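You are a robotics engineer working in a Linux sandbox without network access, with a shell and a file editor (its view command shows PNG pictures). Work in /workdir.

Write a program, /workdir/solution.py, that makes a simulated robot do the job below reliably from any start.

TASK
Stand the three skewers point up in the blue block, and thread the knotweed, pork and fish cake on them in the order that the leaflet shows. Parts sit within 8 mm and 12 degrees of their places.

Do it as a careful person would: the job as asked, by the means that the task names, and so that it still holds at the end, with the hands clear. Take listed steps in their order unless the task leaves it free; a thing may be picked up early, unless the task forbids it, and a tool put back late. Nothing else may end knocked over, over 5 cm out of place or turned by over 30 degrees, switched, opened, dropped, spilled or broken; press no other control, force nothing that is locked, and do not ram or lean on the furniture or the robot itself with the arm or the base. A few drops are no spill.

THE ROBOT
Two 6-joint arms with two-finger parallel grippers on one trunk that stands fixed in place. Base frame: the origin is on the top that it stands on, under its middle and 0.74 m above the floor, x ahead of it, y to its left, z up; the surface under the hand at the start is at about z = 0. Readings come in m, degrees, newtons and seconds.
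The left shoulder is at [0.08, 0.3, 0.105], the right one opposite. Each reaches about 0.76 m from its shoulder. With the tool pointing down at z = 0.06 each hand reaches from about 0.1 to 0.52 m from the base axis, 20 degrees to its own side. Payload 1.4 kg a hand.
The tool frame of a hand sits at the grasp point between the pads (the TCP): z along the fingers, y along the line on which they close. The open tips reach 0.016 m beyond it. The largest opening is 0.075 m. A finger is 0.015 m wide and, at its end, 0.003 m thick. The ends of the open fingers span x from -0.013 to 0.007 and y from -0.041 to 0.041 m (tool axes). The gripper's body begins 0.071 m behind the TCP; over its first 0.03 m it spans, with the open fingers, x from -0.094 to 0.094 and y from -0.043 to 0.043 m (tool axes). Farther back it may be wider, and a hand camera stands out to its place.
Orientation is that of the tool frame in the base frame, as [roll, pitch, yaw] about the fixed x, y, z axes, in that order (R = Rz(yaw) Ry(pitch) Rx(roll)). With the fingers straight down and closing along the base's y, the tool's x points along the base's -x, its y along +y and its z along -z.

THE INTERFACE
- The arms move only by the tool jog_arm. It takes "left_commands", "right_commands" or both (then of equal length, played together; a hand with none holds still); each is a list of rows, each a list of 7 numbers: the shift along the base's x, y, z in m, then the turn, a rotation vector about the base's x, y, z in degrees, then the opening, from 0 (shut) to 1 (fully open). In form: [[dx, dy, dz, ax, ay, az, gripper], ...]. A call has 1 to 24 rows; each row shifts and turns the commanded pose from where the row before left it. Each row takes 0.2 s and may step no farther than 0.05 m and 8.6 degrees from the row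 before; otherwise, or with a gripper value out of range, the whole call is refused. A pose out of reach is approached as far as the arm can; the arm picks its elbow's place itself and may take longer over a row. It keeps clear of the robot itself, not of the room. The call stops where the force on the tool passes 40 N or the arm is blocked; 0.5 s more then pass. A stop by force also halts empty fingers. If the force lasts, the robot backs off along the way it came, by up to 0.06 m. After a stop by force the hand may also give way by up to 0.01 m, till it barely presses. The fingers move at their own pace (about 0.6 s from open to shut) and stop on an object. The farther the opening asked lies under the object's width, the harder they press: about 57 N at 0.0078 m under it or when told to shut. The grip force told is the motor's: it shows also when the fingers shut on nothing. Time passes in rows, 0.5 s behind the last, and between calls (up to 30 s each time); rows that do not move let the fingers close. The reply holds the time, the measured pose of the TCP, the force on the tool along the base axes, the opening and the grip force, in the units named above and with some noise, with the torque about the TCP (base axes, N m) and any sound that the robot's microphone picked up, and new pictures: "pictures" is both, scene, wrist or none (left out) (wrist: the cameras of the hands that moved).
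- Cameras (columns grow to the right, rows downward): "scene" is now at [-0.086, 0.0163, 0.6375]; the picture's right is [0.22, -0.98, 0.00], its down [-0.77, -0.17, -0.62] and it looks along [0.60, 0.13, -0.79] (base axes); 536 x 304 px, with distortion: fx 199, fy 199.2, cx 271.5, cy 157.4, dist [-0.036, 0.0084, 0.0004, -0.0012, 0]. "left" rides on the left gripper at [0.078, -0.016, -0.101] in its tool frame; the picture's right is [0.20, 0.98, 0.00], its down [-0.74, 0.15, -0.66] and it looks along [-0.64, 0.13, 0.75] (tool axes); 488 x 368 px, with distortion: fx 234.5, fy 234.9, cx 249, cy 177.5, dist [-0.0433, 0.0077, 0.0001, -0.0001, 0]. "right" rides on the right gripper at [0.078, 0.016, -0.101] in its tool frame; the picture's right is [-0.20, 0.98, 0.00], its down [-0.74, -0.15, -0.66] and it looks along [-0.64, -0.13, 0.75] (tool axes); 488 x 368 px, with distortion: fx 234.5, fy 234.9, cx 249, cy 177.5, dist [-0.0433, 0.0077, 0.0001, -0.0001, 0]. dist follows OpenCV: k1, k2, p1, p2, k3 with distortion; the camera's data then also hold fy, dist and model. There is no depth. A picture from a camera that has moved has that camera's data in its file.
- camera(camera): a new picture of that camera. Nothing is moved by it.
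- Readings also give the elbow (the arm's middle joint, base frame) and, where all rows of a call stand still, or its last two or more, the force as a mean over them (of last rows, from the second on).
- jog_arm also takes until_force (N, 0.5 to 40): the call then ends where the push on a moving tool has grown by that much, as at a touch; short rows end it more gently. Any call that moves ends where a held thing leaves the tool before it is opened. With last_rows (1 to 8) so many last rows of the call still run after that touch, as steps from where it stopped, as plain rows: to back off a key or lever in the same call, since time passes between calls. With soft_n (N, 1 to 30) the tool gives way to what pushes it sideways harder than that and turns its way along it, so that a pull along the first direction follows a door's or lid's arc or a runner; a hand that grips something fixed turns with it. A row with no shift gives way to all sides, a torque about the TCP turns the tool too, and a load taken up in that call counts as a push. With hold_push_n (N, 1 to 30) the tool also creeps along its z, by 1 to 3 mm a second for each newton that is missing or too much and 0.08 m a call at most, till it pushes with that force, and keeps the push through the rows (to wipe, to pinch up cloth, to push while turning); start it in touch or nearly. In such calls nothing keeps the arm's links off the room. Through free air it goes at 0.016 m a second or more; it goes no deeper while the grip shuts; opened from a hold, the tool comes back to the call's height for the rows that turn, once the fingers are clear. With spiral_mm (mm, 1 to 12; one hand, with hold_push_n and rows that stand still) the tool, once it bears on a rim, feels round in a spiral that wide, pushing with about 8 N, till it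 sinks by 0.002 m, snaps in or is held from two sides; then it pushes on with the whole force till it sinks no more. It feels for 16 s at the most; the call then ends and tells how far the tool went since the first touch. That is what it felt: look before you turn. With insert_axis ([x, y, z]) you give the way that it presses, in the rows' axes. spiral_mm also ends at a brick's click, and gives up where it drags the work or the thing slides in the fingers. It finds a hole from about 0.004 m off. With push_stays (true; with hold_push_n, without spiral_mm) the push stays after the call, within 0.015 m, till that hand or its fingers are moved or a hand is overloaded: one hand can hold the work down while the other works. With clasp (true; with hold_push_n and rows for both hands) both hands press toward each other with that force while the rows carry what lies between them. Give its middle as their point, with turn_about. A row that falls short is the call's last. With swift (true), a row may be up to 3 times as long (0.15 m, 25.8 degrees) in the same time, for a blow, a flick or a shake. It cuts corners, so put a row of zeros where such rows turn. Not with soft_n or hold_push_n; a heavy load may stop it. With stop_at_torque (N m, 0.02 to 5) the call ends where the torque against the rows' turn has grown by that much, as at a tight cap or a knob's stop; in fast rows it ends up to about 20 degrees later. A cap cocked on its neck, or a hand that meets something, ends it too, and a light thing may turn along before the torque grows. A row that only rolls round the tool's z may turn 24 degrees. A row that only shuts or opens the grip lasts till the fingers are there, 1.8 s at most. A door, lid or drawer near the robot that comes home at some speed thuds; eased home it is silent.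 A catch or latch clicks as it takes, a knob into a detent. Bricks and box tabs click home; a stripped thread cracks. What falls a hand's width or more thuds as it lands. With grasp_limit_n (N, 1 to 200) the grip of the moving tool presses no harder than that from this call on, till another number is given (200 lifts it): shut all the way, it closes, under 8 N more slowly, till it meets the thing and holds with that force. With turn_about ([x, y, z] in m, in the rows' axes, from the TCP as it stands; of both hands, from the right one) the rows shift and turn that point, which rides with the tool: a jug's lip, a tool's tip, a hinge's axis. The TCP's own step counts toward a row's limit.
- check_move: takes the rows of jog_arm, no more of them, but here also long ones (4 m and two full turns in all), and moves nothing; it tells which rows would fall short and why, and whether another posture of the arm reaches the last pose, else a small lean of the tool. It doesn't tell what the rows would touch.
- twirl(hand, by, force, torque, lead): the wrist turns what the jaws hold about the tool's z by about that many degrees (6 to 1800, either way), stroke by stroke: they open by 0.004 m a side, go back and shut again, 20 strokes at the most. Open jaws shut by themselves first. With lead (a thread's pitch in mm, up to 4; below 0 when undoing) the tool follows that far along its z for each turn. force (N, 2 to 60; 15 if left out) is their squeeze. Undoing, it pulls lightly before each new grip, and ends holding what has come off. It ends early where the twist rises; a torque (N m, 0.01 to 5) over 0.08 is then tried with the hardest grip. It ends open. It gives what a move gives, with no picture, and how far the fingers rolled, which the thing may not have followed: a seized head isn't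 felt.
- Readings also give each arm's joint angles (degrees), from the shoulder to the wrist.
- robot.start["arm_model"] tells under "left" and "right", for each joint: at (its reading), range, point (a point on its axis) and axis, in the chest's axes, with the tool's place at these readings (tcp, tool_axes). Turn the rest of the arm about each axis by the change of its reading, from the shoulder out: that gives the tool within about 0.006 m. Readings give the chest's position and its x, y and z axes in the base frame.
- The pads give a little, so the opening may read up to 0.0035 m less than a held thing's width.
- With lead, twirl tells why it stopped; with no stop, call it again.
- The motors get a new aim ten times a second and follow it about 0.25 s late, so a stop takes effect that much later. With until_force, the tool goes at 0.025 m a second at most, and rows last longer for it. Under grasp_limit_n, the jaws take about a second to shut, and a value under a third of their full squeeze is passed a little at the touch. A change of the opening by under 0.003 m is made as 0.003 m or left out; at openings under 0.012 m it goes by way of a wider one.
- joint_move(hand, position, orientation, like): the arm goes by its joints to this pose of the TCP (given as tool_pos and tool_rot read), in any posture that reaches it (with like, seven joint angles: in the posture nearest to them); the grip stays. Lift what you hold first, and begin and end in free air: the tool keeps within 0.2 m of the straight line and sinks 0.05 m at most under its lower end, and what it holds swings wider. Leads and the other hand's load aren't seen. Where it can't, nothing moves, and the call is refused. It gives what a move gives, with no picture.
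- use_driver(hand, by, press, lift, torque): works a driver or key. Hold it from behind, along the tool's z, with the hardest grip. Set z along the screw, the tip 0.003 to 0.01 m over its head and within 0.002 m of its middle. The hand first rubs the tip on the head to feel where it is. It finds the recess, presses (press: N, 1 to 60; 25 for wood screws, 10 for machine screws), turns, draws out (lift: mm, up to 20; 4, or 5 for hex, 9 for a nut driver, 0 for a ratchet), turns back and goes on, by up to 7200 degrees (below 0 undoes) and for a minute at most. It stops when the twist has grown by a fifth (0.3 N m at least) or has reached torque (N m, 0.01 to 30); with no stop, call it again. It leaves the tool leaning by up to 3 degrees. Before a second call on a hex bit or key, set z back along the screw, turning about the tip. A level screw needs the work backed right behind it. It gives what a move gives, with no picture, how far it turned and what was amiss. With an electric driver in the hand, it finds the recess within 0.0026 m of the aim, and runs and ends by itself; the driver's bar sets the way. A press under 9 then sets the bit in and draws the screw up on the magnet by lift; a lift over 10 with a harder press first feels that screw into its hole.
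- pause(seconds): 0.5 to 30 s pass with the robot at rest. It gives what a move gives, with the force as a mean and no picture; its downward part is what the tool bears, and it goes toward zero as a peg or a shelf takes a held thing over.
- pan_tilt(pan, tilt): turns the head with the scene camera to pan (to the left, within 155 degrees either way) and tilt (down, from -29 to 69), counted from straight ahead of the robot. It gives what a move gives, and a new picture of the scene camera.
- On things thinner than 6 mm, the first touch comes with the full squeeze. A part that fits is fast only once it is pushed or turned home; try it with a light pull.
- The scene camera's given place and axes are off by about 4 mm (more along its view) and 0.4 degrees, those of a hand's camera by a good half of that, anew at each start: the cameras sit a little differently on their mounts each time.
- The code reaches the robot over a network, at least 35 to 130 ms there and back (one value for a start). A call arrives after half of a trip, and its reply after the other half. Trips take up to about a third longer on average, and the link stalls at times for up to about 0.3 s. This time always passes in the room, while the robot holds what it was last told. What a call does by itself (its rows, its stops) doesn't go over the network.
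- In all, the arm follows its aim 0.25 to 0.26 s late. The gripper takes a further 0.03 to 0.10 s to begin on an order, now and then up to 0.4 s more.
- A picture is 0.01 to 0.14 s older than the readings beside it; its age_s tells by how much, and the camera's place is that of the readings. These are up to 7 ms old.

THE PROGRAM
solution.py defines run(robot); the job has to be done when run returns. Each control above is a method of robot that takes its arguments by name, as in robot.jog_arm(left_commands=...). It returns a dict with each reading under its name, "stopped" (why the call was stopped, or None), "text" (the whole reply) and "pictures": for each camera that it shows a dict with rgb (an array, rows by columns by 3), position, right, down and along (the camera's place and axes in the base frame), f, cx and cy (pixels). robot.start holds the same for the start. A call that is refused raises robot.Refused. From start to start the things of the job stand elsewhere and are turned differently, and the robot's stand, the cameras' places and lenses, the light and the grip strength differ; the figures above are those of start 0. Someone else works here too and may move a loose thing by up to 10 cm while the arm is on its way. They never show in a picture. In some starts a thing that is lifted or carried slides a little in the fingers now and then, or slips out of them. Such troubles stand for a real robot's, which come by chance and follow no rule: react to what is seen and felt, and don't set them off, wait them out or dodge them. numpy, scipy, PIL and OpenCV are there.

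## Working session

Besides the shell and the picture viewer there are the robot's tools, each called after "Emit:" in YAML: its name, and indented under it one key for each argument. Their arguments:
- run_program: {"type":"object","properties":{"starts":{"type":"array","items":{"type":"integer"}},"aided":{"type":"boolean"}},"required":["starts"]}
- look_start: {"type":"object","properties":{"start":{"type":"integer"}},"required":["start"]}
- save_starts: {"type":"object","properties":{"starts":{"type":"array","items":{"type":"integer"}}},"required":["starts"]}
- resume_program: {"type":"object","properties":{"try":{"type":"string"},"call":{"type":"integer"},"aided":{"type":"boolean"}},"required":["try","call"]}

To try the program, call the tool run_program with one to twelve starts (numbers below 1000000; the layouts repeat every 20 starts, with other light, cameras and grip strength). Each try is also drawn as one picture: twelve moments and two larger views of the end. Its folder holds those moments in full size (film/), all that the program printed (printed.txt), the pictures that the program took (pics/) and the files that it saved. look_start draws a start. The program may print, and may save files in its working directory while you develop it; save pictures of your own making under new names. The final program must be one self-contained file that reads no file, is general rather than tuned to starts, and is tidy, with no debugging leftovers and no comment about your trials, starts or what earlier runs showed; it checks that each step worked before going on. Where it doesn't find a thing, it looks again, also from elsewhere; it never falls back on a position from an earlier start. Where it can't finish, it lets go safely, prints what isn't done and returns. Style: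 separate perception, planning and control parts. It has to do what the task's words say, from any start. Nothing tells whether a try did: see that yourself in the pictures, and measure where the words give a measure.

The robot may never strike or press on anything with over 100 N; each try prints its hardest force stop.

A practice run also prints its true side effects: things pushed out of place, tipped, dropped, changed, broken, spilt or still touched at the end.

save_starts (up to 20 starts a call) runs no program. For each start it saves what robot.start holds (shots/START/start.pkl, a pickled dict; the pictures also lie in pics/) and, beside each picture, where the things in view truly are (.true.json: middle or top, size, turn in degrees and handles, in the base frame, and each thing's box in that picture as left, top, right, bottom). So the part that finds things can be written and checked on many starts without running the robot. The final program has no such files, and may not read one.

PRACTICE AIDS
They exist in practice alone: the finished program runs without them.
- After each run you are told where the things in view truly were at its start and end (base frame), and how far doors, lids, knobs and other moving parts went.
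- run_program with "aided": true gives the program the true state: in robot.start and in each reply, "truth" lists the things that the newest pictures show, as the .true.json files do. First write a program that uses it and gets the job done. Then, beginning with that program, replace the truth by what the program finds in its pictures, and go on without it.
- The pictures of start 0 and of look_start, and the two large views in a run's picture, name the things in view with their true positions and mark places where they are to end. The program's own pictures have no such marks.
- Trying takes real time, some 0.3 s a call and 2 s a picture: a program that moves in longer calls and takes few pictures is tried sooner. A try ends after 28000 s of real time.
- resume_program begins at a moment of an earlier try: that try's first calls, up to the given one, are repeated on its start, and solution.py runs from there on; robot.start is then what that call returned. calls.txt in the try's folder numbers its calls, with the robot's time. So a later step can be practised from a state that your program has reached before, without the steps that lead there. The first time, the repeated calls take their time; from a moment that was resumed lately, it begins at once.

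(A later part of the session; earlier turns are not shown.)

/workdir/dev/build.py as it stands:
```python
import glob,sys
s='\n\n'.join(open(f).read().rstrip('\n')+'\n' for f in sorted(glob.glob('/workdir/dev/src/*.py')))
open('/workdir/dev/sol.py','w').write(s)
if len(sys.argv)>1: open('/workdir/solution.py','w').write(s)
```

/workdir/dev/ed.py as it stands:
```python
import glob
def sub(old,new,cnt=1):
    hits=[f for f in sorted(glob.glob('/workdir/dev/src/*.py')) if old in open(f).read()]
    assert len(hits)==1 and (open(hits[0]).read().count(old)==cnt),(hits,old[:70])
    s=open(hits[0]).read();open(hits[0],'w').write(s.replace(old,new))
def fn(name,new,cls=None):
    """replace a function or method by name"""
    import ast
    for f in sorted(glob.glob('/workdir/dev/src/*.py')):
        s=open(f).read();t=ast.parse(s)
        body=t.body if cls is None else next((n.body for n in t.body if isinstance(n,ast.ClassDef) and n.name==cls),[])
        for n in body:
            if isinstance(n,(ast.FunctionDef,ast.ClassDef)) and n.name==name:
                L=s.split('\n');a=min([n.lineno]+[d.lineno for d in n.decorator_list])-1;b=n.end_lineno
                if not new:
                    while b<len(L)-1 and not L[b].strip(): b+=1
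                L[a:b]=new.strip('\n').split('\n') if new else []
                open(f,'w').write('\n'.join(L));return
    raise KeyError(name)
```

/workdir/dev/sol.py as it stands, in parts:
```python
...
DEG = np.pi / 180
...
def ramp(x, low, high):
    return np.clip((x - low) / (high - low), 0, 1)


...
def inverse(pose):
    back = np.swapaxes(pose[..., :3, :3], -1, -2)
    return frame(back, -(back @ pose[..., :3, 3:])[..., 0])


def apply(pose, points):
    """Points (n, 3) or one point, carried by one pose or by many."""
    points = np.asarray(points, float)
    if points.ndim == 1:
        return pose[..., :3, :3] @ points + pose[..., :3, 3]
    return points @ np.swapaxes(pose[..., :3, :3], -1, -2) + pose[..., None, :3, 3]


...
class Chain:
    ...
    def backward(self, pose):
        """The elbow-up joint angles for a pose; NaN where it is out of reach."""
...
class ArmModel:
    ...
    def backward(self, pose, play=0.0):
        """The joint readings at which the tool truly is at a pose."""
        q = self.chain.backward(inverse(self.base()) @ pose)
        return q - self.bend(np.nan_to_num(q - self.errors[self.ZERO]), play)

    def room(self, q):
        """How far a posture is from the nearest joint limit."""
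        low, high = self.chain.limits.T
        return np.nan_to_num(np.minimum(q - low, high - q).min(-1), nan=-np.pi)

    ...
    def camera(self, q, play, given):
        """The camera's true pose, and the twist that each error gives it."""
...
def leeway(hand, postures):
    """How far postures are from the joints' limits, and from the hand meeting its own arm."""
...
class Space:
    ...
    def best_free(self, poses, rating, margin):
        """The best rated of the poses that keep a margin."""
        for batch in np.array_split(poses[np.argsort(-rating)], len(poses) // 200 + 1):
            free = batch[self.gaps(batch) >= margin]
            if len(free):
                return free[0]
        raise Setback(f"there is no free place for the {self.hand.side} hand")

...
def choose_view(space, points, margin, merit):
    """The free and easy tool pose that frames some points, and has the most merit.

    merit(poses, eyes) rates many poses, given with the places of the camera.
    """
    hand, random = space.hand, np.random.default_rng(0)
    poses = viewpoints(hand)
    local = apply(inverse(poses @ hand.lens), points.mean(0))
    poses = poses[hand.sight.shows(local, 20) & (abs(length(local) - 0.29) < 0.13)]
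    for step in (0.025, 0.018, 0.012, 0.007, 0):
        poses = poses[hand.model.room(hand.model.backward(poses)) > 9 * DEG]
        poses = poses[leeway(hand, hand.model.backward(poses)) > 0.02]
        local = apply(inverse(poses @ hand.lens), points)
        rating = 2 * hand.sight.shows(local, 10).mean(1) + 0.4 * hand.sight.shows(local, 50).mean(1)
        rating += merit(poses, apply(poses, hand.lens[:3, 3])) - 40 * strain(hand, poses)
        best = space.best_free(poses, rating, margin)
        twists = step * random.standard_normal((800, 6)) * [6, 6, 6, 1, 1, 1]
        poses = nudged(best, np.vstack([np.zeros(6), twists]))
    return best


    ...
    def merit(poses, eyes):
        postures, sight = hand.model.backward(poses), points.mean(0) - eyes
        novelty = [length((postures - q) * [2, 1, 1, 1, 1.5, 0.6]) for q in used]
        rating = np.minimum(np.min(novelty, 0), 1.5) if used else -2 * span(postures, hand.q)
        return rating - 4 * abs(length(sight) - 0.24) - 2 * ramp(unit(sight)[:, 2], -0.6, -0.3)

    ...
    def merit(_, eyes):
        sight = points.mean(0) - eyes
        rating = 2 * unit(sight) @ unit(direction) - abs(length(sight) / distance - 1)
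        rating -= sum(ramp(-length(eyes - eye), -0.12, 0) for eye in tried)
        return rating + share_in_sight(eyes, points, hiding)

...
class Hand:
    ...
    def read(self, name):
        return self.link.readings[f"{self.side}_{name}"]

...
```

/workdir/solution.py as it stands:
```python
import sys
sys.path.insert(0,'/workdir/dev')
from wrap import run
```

```bash
cd /workdir; cat > tmp/e6.py <<'E'
import sys;sys.path.insert(0,'/workdir/dev')
from ed import *
sub('''    merit(poses, eyes) rates many poses, given with the places of the camera.
    """''','''    merit(poses, eyes) rates many poses, given with the places of the camera. A wrist that is
    turned far aside counts against a pose, since the arm's model is poor there.
    """''')
sub('''        poses = poses[hand.model.room(hand.model.backward(poses)) > 9 * DEG]
        poses = poses[leeway(hand, hand.model.backward(poses)) > 0.02]
        local = apply(inverse(poses @ hand.lens), points)
''','''        poses = poses[hand.model.room(hand.model.backward(poses)) > 9 * DEG]
        poses = poses[leeway(hand, hand.model.backward(poses)) > 0.02]
        local = apply(inverse(poses @ hand.lens), points)
        aside = abs(hand.model.backward(poses)[:, 4] - np.pi / 2)
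''')
sub('''        best = space.best_free(poses, rating, margin)
''','''        best = space.best_free(poses, rating - 2 * ramp(aside, 60 * DEG, 72 * DEG), margin)
''')
E
python3 tmp/e6.py; python3 dev/build.py x; awk 'length>100' solution.py; grep -n "def choose_view" -A22 solution.py; cat dev/src/10_vision.py
```

```text
1547:def choose_view(space, points, margin, merit):
1548-    """The free and easy tool pose that frames some points, and has the most merit.
1549-
1550-    merit(poses, eyes) rates many poses, given with the places of the camera. A wrist that is
1551-    turned far aside counts against a pose, since the arm's model is poor there.
1552-    """
1553-    hand, random = space.hand, np.random.default_rng(0)
1554-    poses = viewpoints(hand)
1555-    local = apply(inverse(poses @ hand.lens), points.mean(0))
1556-    poses = poses[hand.sight.shows(local, 20) & (abs(length(local) - 0.29) < 0.13)]
1557-    for step in (0.025, 0.018, 0.012, 0.007, 0):
1558-        poses = poses[hand.model.room(hand.model.backward(poses)) > 9 * DEG]
1559-        poses = poses[leeway(hand, hand.model.backward(poses)) > 0.02]
1560-        local = apply(inverse(poses @ hand.lens), points)
1561-        aside = abs(hand.model.backward(poses)[:, 4] - np.pi / 2)
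1562-        rating = 2 * hand.sight.shows(local, 10).mean(1) + 0.4 * hand.sight.shows(local, 50).mean(1)
1563-        rating += merit(poses, apply(poses, hand.lens[:3, 3])) - 40 * strain(hand, poses)
1564-        best = space.best_free(poses, rating - 2 * ramp(aside, 60 * DEG, 72 * DEG), margin)
1565-        twists = step * random.standard_normal((800, 6)) * [6, 6, 6, 1, 1, 1]
1566-        poses = nudged(best, np.vstack([np.zeros(6), twists]))
1567-    return best
1568-
1569-
# =========================================================================================
# Perception
# =========================================================================================

JITTER = np.r_[[0.06 * DEG] * 3, [0.0003] * 3]


def sample(image, pixels):
    """An image's values at fractional pixels (..., 2)."""
    flat = np.asarray(pixels, np.float32).reshape(-1, 2)
    padded = np.resize(flat, (len(flat) // 1024 + 1, 1024, 2))
    values = cv2.remap(image, padded, None, cv2.INTER_LINEAR, borderMode=cv2.BORDER_REPLICATE)
    values = values.reshape(-1, *image.shape[2:])[:len(flat)]
    return values.reshape(*np.shape(pixels)[:-1], *image.shape[2:])


class Picture:
    """An undistorted picture, its colours, and where its camera is believed to be."""

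    def __init__(self, camera, data, posture=None):
        self.camera = camera
        axes = Rotation.from_matrix(np.transpose([data["right"], data["down"], data["along"]]))
        self.given = self.pose = frame(axes.as_matrix(), data["position"])
        self.posture, self.jitter = posture, JITTER
        self.focus = np.array([data["f"], data.get("fy", data["f"])])
        self.centre = np.array([data["cx"], data["cy"]])
        matrix = np.array([[self.focus[0], 0, self.centre[0]], [0, self.focus[1], self.centre[1]],
                           [0, 0, 1]])
        self.size = np.array(data["rgb"].shape[1::-1])
        maps = cv2.initUndistortRectifyMap(matrix, np.asarray(data.get("dist", np.zeros(5))), None,
                                           matrix, tuple(self.size), cv2.CV_32FC1)
        self.rgb = cv2.remap(data["rgb"], *maps, cv2.INTER_CUBIC).astype(np.float32)
        self.cover = np.full(self.rgb.shape[:2], 9, np.float32)
        self.likeness = {}

        smooth = cv2.GaussianBlur(self.rgb, (0, 0), 0.7)
        red, green, blue = np.moveaxis(np.log(smooth + 6), -1, 0)
        self.light, warm, lush = smooth.mean(-1), red - blue, green - (red + blue) / 2
        grey = (self.light > 70) & (smooth.max(-1) < 245) & (abs(warm - 0.08) < 0.33)
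        grey &= abs(lush) < 0.12
        self.warm = warm - (np.median(warm[grey]) if grey.any() else 0)
        self.lush = lush - (np.median(lush[grey]) if grey.any() else 0)
        self.tones = np.log(cv2.GaussianBlur(self.rgb, (0, 0), 0.5) + 25)

    @property
    def eye(self):
        return self.pose[:3, 3]

    def like(self, kind):
        """How much each pixel has the colour of a kind of thing, from 0 to 1."""
        if kind not in self.likeness:
            self.likeness[kind] = COLOURS[kind](self).astype(np.float32)
        return self.likeness[kind]

    def tinted(self, hue, width, faint, full):
        off = abs(np.degrees(np.arctan2(self.lush, self.warm)) - hue)
        return ramp(np.hypot(self.lush, self.warm), faint, full) * ramp(-off, -2 * width, -width)

    def blue_print(self):
        paper = cv2.morphologyEx(self.light, cv2.MORPH_CLOSE, np.ones((41, 41)))
        return ramp(-self.warm, 0.02, 0.2) * ramp(1 - self.light / (paper + 1), 0.2, 0.4)

    def glitter(self):
        slopes = [cv2.Sobel(self.tones.mean(-1), cv2.CV_32F, *order) for order in ((1, 0), (0, 1))]
        return cv2.GaussianBlur(ramp(np.hypot(*slopes), 0.1, 0.5), (0, 0), 1)

    def flatten(self, local):
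        return local[..., :2] / np.maximum(local[..., 2:], 1e-3) * self.focus + self.centre

    def project(self, points):
        return self.flatten(apply(inverse(self.pose), points))

    def rays(self, pixels):
        flat = (np.asarray(pixels) - self.centre) / self.focus
        return np.concatenate([flat, np.ones_like(flat[..., :1])], -1) @ self.pose[:3, :3].T

    def shows(self, local, border=3):
        """Which points, in the camera's frame, lie in the picture with nothing before them."""
        pixels = self.flatten(local)
        inside = ((pixels > border) & (pixels < self.size - 1 - border)).all(-1)
        column, row = np.moveaxis(np.clip(pixels + 0.5, 0, self.size - 1).astype(int), -1, 0)
        return inside & (local[..., 2] > 0.02) & (local[..., 2] < self.cover[row, column])

    def sees(self, points, border=3):
        return self.shows(apply(inverse(self.pose), points), border)

    def is_near(self, points):
        """Which points are near enough, and seen steeply enough, to make out small things."""
        sight = self.eye - points
        return (length(sight) < 0.42) & (unit(sight)[..., 2] > 0.45)

    def hide_behind(self, spheres):
        """Notes how far the view reaches at each pixel before it meets one of the spheres."""
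        self.cover[:] = 9
        local = apply(inverse(self.pose), spheres[:, :3])
        for i in np.argsort(-local[:, 2] - spheres[:, 3]):
            (x, y, depth), radius = local[i], spheres[i, 3]
            if depth > 1.2 * radius and np.hypot(x, y) < 2 * depth:
                across = self.focus[0] * radius / depth
                axes = 16 * across * np.array([length(local[i]) / depth, 1])
                cv2.ellipse(self.cover, tuple((16 * self.flatten(local[i])).astype(int)),
                            tuple(axes.astype(int)), np.degrees(np.arctan2(y, x)), 0, 360,
                            float(depth + radius), -1, cv2.LINE_8, 4)


COLOURS = {
    "block": lambda p: np.sqrt(ramp(-p.warm, 0.04, 0.3)) * ramp(p.light, 30, 50),
    "holder": lambda p: ramp(p.warm, 0.35, 0.6) * ramp(-p.lush, -0.12, -0.03),
    "leaflet": Picture.blue_print,
    "tray": Picture.glitter,
    "skewer": lambda p: p.tinted(15, 6, 0.08, 0.4),
    "knotweed": lambda p: p.tinted(43, 12, 0.05, 0.25),
    "pork": lambda p: p.tinted(-27, 10, 0.04, 0.18),
    "fish cake": lambda p: p.tinted(5, 12, 0.02, 0.15),
}


def prism(section, low, high, step, place=np.eye(4)):
    """Points along a convex prism's edges, each with its two faces' normals and its run."""
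    corners = np.c_[section, np.zeros(len(section))]
    sides = unit(np.cross(np.roll(corners, -1, 0) - corners, UP))
    rows = []
    for i, (corner, after) in enumerate(zip(corners, np.roll(corners, -1, 0))):
        for start, end, *faces in ((corner + high * UP, after + high * UP, UP, sides[i]),
                                   (corner + low * UP, after + low * UP, -UP, sides[i]),
                                   (corner + low * UP, corner + high * UP, sides[i - 1], sides[i])):
            count = int(length(end - start) / step) + 1
            run = unit(np.cross(*faces)) * length(end - start) / count
            rows += [[start + (k + 0.5) / count * (end - start), *faces, run] for k in range(count)]
    return np.array(rows) @ place[:3, :3].T + np.outer([1, 0, 0, 0], place[:3, 3])


class Solid:
    """A thing of one colour, made of prisms, as a camera sees its edges."""

    SHARP = 0.0

    def __init__(self, kind, *prisms):
        self.kind = kind
        self.points, self.first, self.second, self.runs = np.swapaxes(np.concatenate(prisms), 0, 1)

    def outline(self, poses, creases=False):
        """The edge points seen from a camera, for poses (k, 4, 4) in that camera's frame.

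        Gives the index of the pose and of the point, the point in the camera's frame, the
        outward normal in the picture, the edge's seen length, and whether it is on the rim.
        """
        sight = inverse(poses)[:, None, :3, 3] - self.points
        first, second = ((sight * normals).sum(-1) > 0 for normals in (self.first, self.second))
        k, n = np.nonzero((first | second) if creases else (first != second))
        rotations = poses[k, :3, :3]
        local = -np.einsum("nij,nj->ni", rotations, sight[k, n])
        outward = np.cross(self.runs[n], unit(sight[k, n])) * np.where(first[k, n], 1, -1)[:, None]
        normals = unit(np.einsum("nij,nj->ni", rotations[:, :2], outward))
        return k, n, local, normals, length(outward), first[k, n] != second[k, n]

    def contrast(self, picture, poses, gap):
        """For each pose, how well the outline parts this kind's colour from others.

        Gives the match, up to 1 for a perfect one in full view, and the share that is in view.
        """
        k, _, local, normals, weights, _ = self.outline(inverse(picture.pose) @ poses)
        pixels, like = picture.flatten(local), picture.like(self.kind)
        seen = weights * picture.shows(local) / np.bincount(k, weights, len(poses))[k]
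        inner, outer = pixels - gap * normals, pixels + gap * normals
        step = sample(like, inner) - sample(like, outer)
        if self.SHARP:
            jump = length(sample(picture.tones, inner) - sample(picture.tones, outer))
            jump /= np.sqrt(gap)
            coloured = np.sqrt(sample(like, pixels - max(gap, 1.5) * normals))
            step += self.SHARP * (1.4 * coloured * jump / (jump + 0.35) - step)
        return np.bincount(k, seen * step, len(poses)), np.bincount(k, seen, len(poses))

    def share_seen(self, picture, pose):
        return self.contrast(picture, pose[None], 1.5)[1][0]

    def edges(self, picture, pose, reach):
        """Finds the edges within some pixels of where they should be."""
        wide = reach > 3
        _, n, local, normals, _, rim = self.outline((inverse(picture.pose) @ pose)[None], not wide)
        keep = picture.shows(local, 5) & (wide | (self.points[n, 2] > 0.008))
        points, normals, rim = self.points[n[keep]], normals[keep], rim[keep]
        pixels, like = picture.flatten(local[keep]), picture.like(self.kind)
        steps = np.arange(-reach - 1.5, reach + 1.51, 0.5)
        lines = pixels[:, None] + steps[:, None] * normals[:, None]
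        if wide:
            values = sample(like, lines)
            slopes = 28 * (values[:, :-4] - values[:, 4:])
        else:
            across = (normals[:, ::-1] * [1, -1])[:, None]
            values = np.mean([sample(picture.rgb, lines + d * across)
                              for d in (-1.5, -0.5, 0.5, 1.5)], 0)
            change = unit(values[:, :4].mean(1) - values[:, -4:].mean(1))
            slopes = np.einsum("nsc,nc->ns", values[:, 1:-3] - values[:, 3:-1], change)
        peak = np.clip(slopes.argmax(1), 1, slopes.shape[1] - 2)
        before, top, after = (slopes[np.arange(len(peak)), peak + d] for d in (-1, 0, 1))
        between = 0.5 * (before - after) / np.minimum(before - 2 * top + after, -1e-6)
        found = pixels + (steps[2 + peak] + 0.5 * np.clip(between, -1, 1))[:, None] * normals
        good = (top > 4) & (top >= before) & (top >= after)
        good &= (sample(like, found - 3 * normals) > 0.25)
        good &= rim | (sample(like, found + 3 * normals) > 0.3)
        return Edges(points[good], normals[good], found[good], np.minimum(top[good] / 25, 1))


class Skewer(Solid):
    """A skewer from its foot along z, the wide side of its paddle along x."""

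    SHARP = 0.5

    def __init__(self, low):
        paddle = [prism(rectangle(*PADDLE[:2]), 0, PADDLE[2], 0.0015)] if low < PADDLE[2] else []
        point = SKEWER_LENGTH - 0.008
        shaft = prism(circle(SKEWER_RADIUS, 8), max(low, PADDLE[2]), point, 0.005)
        shaft = shaft[abs(shaft[:, 1, 2]) < 0.5]
        tip = prism(circle(SKEWER_RADIUS / 2, 6), point, SKEWER_LENGTH - 0.001, 0.003)
        super().__init__("skewer", *paddle, shaft, tip[tip[:, 1, 2] > -0.5])


class Ring(Solid):
    """A ring about its middle, its hole along z, perhaps squeezed to a width along y."""

    SHARP = 0.5

    def __init__(self, kind, width=1.0):
        self.radius, self.height = RING_SIZE[kind]
        self.shape = disc(1.0) * [1, min(width / (2 * self.radius), 1), 1]
        super().__init__(kind, prism(self.radius * self.shape[:, :2], -self.height / 2,
                                     self.height / 2, 0.007))

    def end_face(self, picture, poses):
        """Evidence for or against the hole and the near rim of the end that faces the camera."""
        local = inverse(picture.pose) @ poses
        facing = -(unit(local[:, :3, 3]) * local[:, :3, 2]).sum(-1)
        end = shifted(local, np.sign(facing)[:, None] * self.height / 2 * local[:, :3, 2])
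        hole, face = (apply(end, self.shape * (HOLE_RADIUS + d)) for d in (-0.0016, 0.002))
        dark, bright = (sample(picture.tones, picture.flatten(p)).mean(-1) for p in (hole, face))
        coloured = np.sqrt(sample(picture.like(self.kind), picture.flatten(face)))
        evidence = np.tanh(1.5 * (bright - dark)) * (0.5 + 0.5 * coloured) - 0.15
        evidence = (evidence * picture.shows(face)).mean(1)

        rim = apply(end, self.shape * self.radius)
        near = ramp(-(unit(rim - end[:, None, :3, 3]) * unit(rim)).sum(-1), 0, 0.6)
        down = unit(picture.flatten(local[:, :3, 3]) - picture.flatten(end[:, :3, 3]))[:, None]
        above, below = (sample(picture.tones, picture.flatten(rim) + d * down) for d in (-1, 1))
        crease = (np.tanh(3 * length(above - below)) - 0.4) * near * picture.shows(rim)
        return (0.3 * evidence + 0.2 * crease.mean(1)) * ramp(abs(facing), 0.08, 0.25)

    def contrast(self, picture, poses, gap):
        match, seen = super().contrast(picture, poses, gap)
        return match + self.end_face(picture, poses), seen


@dataclass
class Edges:
    """Points of a solid, and the lines in a picture on which they were found."""
    points: np.ndarray
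    normals: np.ndarray
    pixels: np.ndarray
    weights: np.ndarray

    def misfit(self, picture, pose):
        """Distances from the lines in pixels, the points, and the distances' gradients."""
        points = apply(pose, self.points)
        local = apply(inverse(picture.pose), points)
        pull = self.normals * picture.focus / local[:, 2:]
< truncated lines 289-372 >
..., half] + shift[:, None]
    blur = 0.82 * length(eye) / picture.focus[0]
    passed = 0.5 + 0.5 * np.tanh((steps - borders[..., None]) / blur)
    bands, alike = -np.diff(passed, axis=1, prepend=1, append=0), np.array([0, 0.14, -0.14, 0])
    sums = bands @ colours
    tints = np.linalg.solve(bands @ np.swapaxes(bands, 1, 2) + np.outer(alike, alike), sums)
    residues = ((colours ** 2).sum() - (tints * sums).sum((1, 2))) / colours.size
    return np.log(residues.reshape(len(twists), -1).min(1) + 0.5)


def paddle_twist(pictures, pose):
    """How far a skewer is twisted about its axis from a pose."""
    twists = DEG * np.arange(-20, 21)
    cost = 7 * sum(paddle_misfits(picture, pose, twists) for picture in pictures)
    cost += 0.5 * (twists / (7 * DEG)) ** 2
    return np.average(twists, weights=np.exp(cost.min() - cost))


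def table_spots(step, height):
    """Points at a height all over the part of the table that the arms reach."""
    return np.stack(grid(np.arange(0, 0.55, step), np.arange(-0.62, 0.62, step), [height]), -1)


def ring_guesses(picture, kind, ground):
    """Likely poses of rings of a kind that stand or lie on points of the ground."""
    solid, scale = SOLIDS[kind], picture.focus[0] / np.median(length(ground - picture.eye))
    like = cv2.blur(picture.like(kind), (int(0.01 * scale) + 1,) * 2)
    filling = sample(like, picture.project(ground + UP * solid.height / 2))
    spots = ground[np.argsort(-filling)[:min(3000, (filling > 0.3).sum())]]
    stances = [frame(origin=UP * solid.height / 2)]
    stances += [along([*axis, 0], UP * solid.radius) for axis in circle(1, 16)[:8]]
    if not len(spots):
        return
    rated = np.array([solid.contrast(picture, shifted(stance, spots), 0.0025 * scale)[0]
                      for stance in stances])
    for _ in range(9):
        if rated.max() < 0.2:
            return
        apart = length(spots - spots[rated.max(0).argmax()])
        near = np.where(apart < 0.012, rated, -1)
        yield shifted(stances[0], spots[near[0].argmax()])
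        yield shifted(stances[1 + near[1:].max(1).argmax()], spots[near[1:].max(0).argmax()])
        rated[:, apart < 0.016] = -1


def is_standing(pose):
    return abs(pose[2, 2]) > 0.7


def refine_ring(picture, kind, pose):
    """Betters a loose ring's pose and gives the match; lying counts as the less likely stance."""
    lying = not is_standing(pose)
    pose, match = fit([picture], SOLIDS[kind], pose, frame(origin=pose[:3, 3]),
                      [0, 0, 12 * DEG * lying, 0.002, 0.002, 0], (2, 1.5, 1, 1))
    return pose, match - 0.06 * lying


def find_rings(picture, ground):
    """The rings in full view on points of the ground as (pose, match, kind), the best first."""
    ground = ground[picture.sees(ground + 0.011 * UP, 8) & picture.is_near(ground)]
    found = [(*refine_ring(picture, kind, pose), kind) for kind in RING_SIZE if len(ground)
             for pose in ring_guesses(picture, kind, ground)]
    kept = []
    for pose, match, kind in sorted(found, key=lambda entry: -entry[1]):
        for other, better, name in kept:
            apart = (pose - other)[:3, 3]
            if better > match + 0.08:
                apart = np.cross(apart, unit(pose[:3, 3] - picture.eye))
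            if length(apart) < 0.85 * (RING_SIZE[kind][0] + RING_SIZE[name][0]):
                break
        else:
            if SOLIDS[kind].share_seen(picture, pose) > 0.8:
                kept.append((pose, match, kind))
    return kept


def find_lying_skewer(picture):
    """The pose and match of the likeliest skewer that lies about in a picture."""
    step, level = 0.0015, 0.015
    spots = table_spots(step, level)
    colour = sample(picture.like("skewer"), picture.project(spots))
    colour *= picture.sees(spots) & picture.is_near(spots)
    colour = colour.reshape(len(np.unique(spots[:, 0])), -1)
    x, y = (a.reshape(101, 101) for a in grid(*[step * np.arange(-50, 51)] * 2))
    lines = []
    for run in circle(1, 120)[:60]:
        off = abs(x * run[1] - y * run[0])
        ridge = ramp(-off, -0.003, -0.001) - 0.5 * ramp(-abs(off - 0.007), -0.003, -0.001)
        response = cv2.filter2D(colour, -1, ridge * (np.hypot(x, y) < SKEWER_LENGTH / 2))
        lines.append((response.max(), spots[response.argmax()], np.r_[run, 0]))
    _, middle, run = max(lines, key=lambda line: line[0])
    fits, sight = [], middle - picture.eye
    for height, way in itertools.product((0.003, 0.02, 0.042), (run, -run)):
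        centre = frame(np.c_[np.cross(UP, way), UP, way],
                       middle + sight * (height - level) / sight[2])
        pose = centre @ frame(origin=-UP * SKEWER_LENGTH / 2)
        fits.append(fit([picture], SOLIDS["skewer"], pose, centre,
                        [6 * DEG, 1.5 * DEG, 0, 0.0015, 0.003, 0.012], (4, 3, 2, 2, 1.5, 1, 1)))
    return max(fits, key=lambda entry: entry[1] * SOLIDS["skewer"].share_seen(picture, entry[0]))


def refine_place(pictures, solid, place, doubt, gaps):
    """Betters a thing's x, y and yaw on the table; gives them and the match."""
    def score(offsets, gap):
        poses = on_table(*(place + offsets).T)
        return np.mean([solid.contrast(picture, poses, gap)[0] for picture in pictures], 0)

    offset = search(score, np.diag(doubt), gaps, 150)
    return place + offset, score(offset[None], gaps[-1])[0]


def find_on_table(picture, solid, yaws):
    """Searches the table for a large thing; gives its x, y, yaw and the match."""
    places = np.stack(grid(np.arange(0.05, 0.58, 0.01), np.arange(-0.35, 0.45, 0.01), yaws), -1)
    top = np.flatnonzero(solid.first[:, 2] > 0.3)
    top = top[::len(top) // 14]
    inner = solid.points[top] - 0.01 * solid.second[top]
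    filling = sample(picture.like(solid.kind), picture.project(apply(on_table(*places.T), inner)))
    places = places[np.argsort(-filling.mean(1))[:2500]]
    rough = places[solid.contrast(picture, on_table(*places.T), 2.5)[0].argmax()]
    return refine_place([picture], solid, rough, [0.008, 0.008, 5 * DEG], (2.5, 2, 1.5, 1.5))


def find_heap(picture, kind):
    """Roughly where most of a kind's colour lies on the table."""
    spots = np.stack(grid(np.arange(0.05, 0.55, 0.004), np.arange(-0.6, 0.6, 0.004), [0.015]), -1)
    colour = sample(picture.like(kind), picture.project(spots)) ** 2 * picture.sees(spots)
    amount = cv2.GaussianBlur(colour.reshape(125, -1), (0, 0), 12, borderType=cv2.BORDER_CONSTANT)
    return spots[amount.argmax()]


def find_tray(pictures, guesses):
    """The pose of a tray near one of some places, from the glitter along its rim."""
    def rim(inset):
        half, run = np.array(TRAY_SIZE[:2]) / 2 - inset, np.linspace(-0.75, 0.75, 9)
        sides = np.r_[np.c_[grid(run, [-1, 1])].T, np.c_[grid([-1, 1], run)].T] * half
        return np.c_[sides, np.full(len(sides), TRAY_SIZE[2] - 0.002)]

    def score(places, gap):
        poses, total = on_table(*places.T), 0
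        on, off = (apply(poses, rim(inset)) for inset in (0.004, -0.003 - 0.004 * gap))
        for picture in pictures:
            inner, outer = (sample(picture.like("tray"), picture.project(p)) for p in (on, off))
            total += ((inner - outer) * picture.sees(on) * picture.sees(off)).mean(1)
        return total

    places = np.array([guess + search(lambda offsets, gap: score(guess + offsets, gap),
                                      np.diag([0.02, 0.02, 15 * DEG]), (3, 3, 2, 2, 1, 1), 600)
                       for guess in np.array(guesses)])
    return on_table(*places[score(places, 1).argmax()])


def is_elsewhere(picture, solid, place):
    """Whether a large thing is missing from a picture, or fits much better in another place."""
    (match,), (seen,) = solid.contrast(picture, on_table(*place)[None], 2)
    if seen < 0.25:
        return False
    other, better = refine_place([picture], solid, place, [0.015, 0.015, 5 * DEG], (8, 6, 4, 3, 2))
    apart = length((other - place) * [1, 1, 0.1]) > 0.005
    return match < 0.12 * seen or (apart and better > 1.4 * match + 0.08)


def drawn_rings(card):
    """Where the leaflet draws the rings of the finished stacks, stack by stack from below."""
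    spots = DRAWN_STACKS[:, None] + np.arange(LAYERS)[:, None] * DRAWN_RING_STEP
    return apply(card @ CARD_FACE, spots.reshape(-1, 3))


def read_leaflet(picture, card):
    """The kinds of ring on each skewer from below, or None if the drawing is not clear."""
    spots = drawn_rings(card)
    warm, lush = (sample(tint, picture.project(spots)) for tint in (picture.warm, picture.lush))
    off = abs(np.degrees(np.arctan2(lush, warm))[:, None] - list(DRAWN_HUES.values()))
    if not picture.sees(spots).all() or off.min(1).max() > 11 or np.hypot(warm, lush).min() < 0.18:
        return None
    return np.array(list(DRAWN_HUES))[off.argmin(1)].reshape(-1, LAYERS).tolist()


class Survey:
    """One estimate of the arms' errors, the head camera's, and where block and holder stand.

    Each picture adds the edges of the two boxes. They are solved for together until settle()
    folds them into the prior.
    """

    PART = {"left": slice(0, 30), "right": slice(30, 60), "scene": slice(60, 66),
            "block": slice(66, 69), "holder": slice(69, 72)}
    UNKNOWN_PLACE = np.array([0.01, 0.01, 4 * DEG])

    def __init__(self, models):
        self.models = models
        self.prior = np.r_[ArmModel.USUAL, ArmModel.USUAL, np.zeros(12)]
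        self.prior_spread = np.diag(np.r_[ArmModel.SPREAD, ArmModel.SPREAD, [0.4 * DEG] * 3,
                                          [0.004] * 3, self.UNKNOWN_PLACE, self.UNKNOWN_PLACE] ** 2)
        self.state, self.spread, self.sights = self.prior.copy(), self.prior_spread.copy(), {}
        for side, model in models.items():
            model.errors = self.state[self.PART[side]]

    def pose(self, kind):
        return on_table(*self.state[self.PART[kind]])

    def settle(self):
        self.prior, self.prior_spread, self.sights = self.state.copy(), self.spread.copy(), {}

    def loosen(self, kind, doubt, place=None):
        """Allows for a box having moved, to a given place or by a little."""
        part = self.PART[kind]
        if place is not None:
            self.state[part] = place
        self.spread[part, part] += np.diag(np.square(doubt))
        self.settle()

    def predict(self, picture):
        """The pose of a picture's camera, and the twist that each unknown gives it."""
        part, effect = self.PART[picture.camera], np.zeros((6, len(self.state)))
        if picture.posture is None:
            pose, effect[:, part] = nudged(picture.given, self.state[part]), np.eye(6)
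        else:
            q, play, reading = picture.posture
            pose, effect[:, part] = self.models[picture.camera].camera(
                q, play, inverse(reading) @ picture.given)
        return pose, effect

    def equations(self, picture, found, noise):
        """A picture's normal equations, over the unknowns and then its own jitter."""
        pose, effect = self.predict(picture)
        jitter = self.sights[picture][1]
        picture.pose = nudged(pose, jitter)
        size = len(self.state)
        matrix = np.diag(np.r_[np.zeros(size), picture.jitter ** -2])
        vector = np.r_[np.zeros(size), jitter * picture.jitter ** -2]
        for kind, edges in found.items():
            box = self.pose(kind)
            distances, points, gradients = edges.misfit(picture, box)
            own = -np.c_[np.cross(points - picture.eye, gradients), gradients]
            rows = np.c_[own @ effect, own]
            rows[:, self.PART[kind]] = np.c_[gradients[:, :2],
                                             np.cross(points - box[:3, 3], gradients)[:, 2]]
            weights = edges.weights / (noise ** 2 + distances ** 2)
            matrix += rows.T @ (rows * weights[:, None])
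            vector += rows.T @ (weights * distances)
        return matrix, vector

    def solve(self, noise=0.6, rounds=2):
        size, trust = len(self.state), np.linalg.inv(self.prior_spread)
        for _ in range(rounds):
            matrix, vector, rests = trust.copy(), trust @ (self.state - self.prior), []
            for picture, (found, _) in self.sights.items():
                m, v = self.equations(picture, found, noise)
                rest = np.linalg.solve(m[size:, size:], np.c_[m[size:, :size], v[size:]])
                matrix += m[:size, :size] - m[:size, size:] @ rest[:, :-1]
                vector += v[:size] - m[:size, size:] @ rest[:, -1]
                rests.append(rest)
            self.spread = np.linalg.inv(matrix)
            step = -self.spread @ vector
            self.state += step
            for (picture, (_, jitter)), rest in zip(self.sights.items(), rests):
                jitter -= rest @ np.r_[step, 1]
                picture.pose = nudged(self.predict(picture)[0], jitter)

    def lock_on(self, picture):
        """Where the boxes seem to stand, searched as far as the estimate leaves them open."""
        effect, poses = self.predict(picture)[1], {}
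        for kind, solid in BOXES.items():
            box = poses[kind] = self.pose(kind)
            relative = -effect
            relative[3:] -= np.cross(effect[:3].T, box[:3, 3] - picture.eye).T
            relative[[3, 4, 2], self.PART[kind]] = np.eye(3)
            spread = np.linalg.cholesky(relative @ self.spread @ relative.T
                                        + np.diag(picture.jitter ** 2))
            if length(spread[3:].ravel()) > 0.002:
                poses[kind] = nudged(box, search(
                    lambda twists, gap: solid.contrast(picture, nudged(box, twists), gap)[0],
                    spread, (7, 5, 4, 3, 2), 200))
        return poses

    def add(self, picture, hiding):
        """Takes a picture in, given what may hide the boxes; names those that have moved."""
        before = self.state.copy(), self.spread.copy()
        poses, found = self.lock_on(picture), {}
        self.sights[picture] = found, np.zeros(6)
        for kind, solid in BOXES.items():
            match, seen = solid.contrast(picture, poses[kind][None], 3)
            if seen > 0.2 and match > 0.25 * seen:
                found[kind] = solid.edges(picture, poses[kind], 5)
        for noise in (20, 4, 1.5):
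            self.solve(noise, 1)
        picture.hide_behind(hiding())
        for reach in (4, 2.5, 2):
            for kind in found:
                found[kind] = BOXES[kind].edges(picture, self.pose(kind), reach)
            self.solve(max(reach / 4, 0.6))
        astray = [kind for kind, solid in BOXES.items()
                  if is_elsewhere(picture, solid, self.state[self.PART[kind]])]
        if astray:
            del self.sights[picture]
            self.state[:], self.spread = before
            picture.pose = self.predict(picture)[0]
        return [kind for kind in astray if picture.is_near(self.pose(kind)[:3, 3])
                and BOXES[kind].share_seen(picture, self.pose(kind)) > 0.5]
```

```bash
cd /workdir; cp solution.py tmp/solution_025.py; python3 -c "import ast;ast.parse(open('solution.py').read())"; head -12 solution.py
```

```text
"""Stand three skewers in the blue block and thread the food on them as the leaflet shows.

The file has four parts: the arms' geometry, perception, planning and control. Lengths are
in metres, angles in radians unless a name says otherwise, and poses are 4 x 4 matrices in
the base frame. A twist is a turn about a pose's own origin followed by a shift, base axes.
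"""
import contextlib
import functools
import heapq
import itertools
from dataclasses import dataclass, field
```

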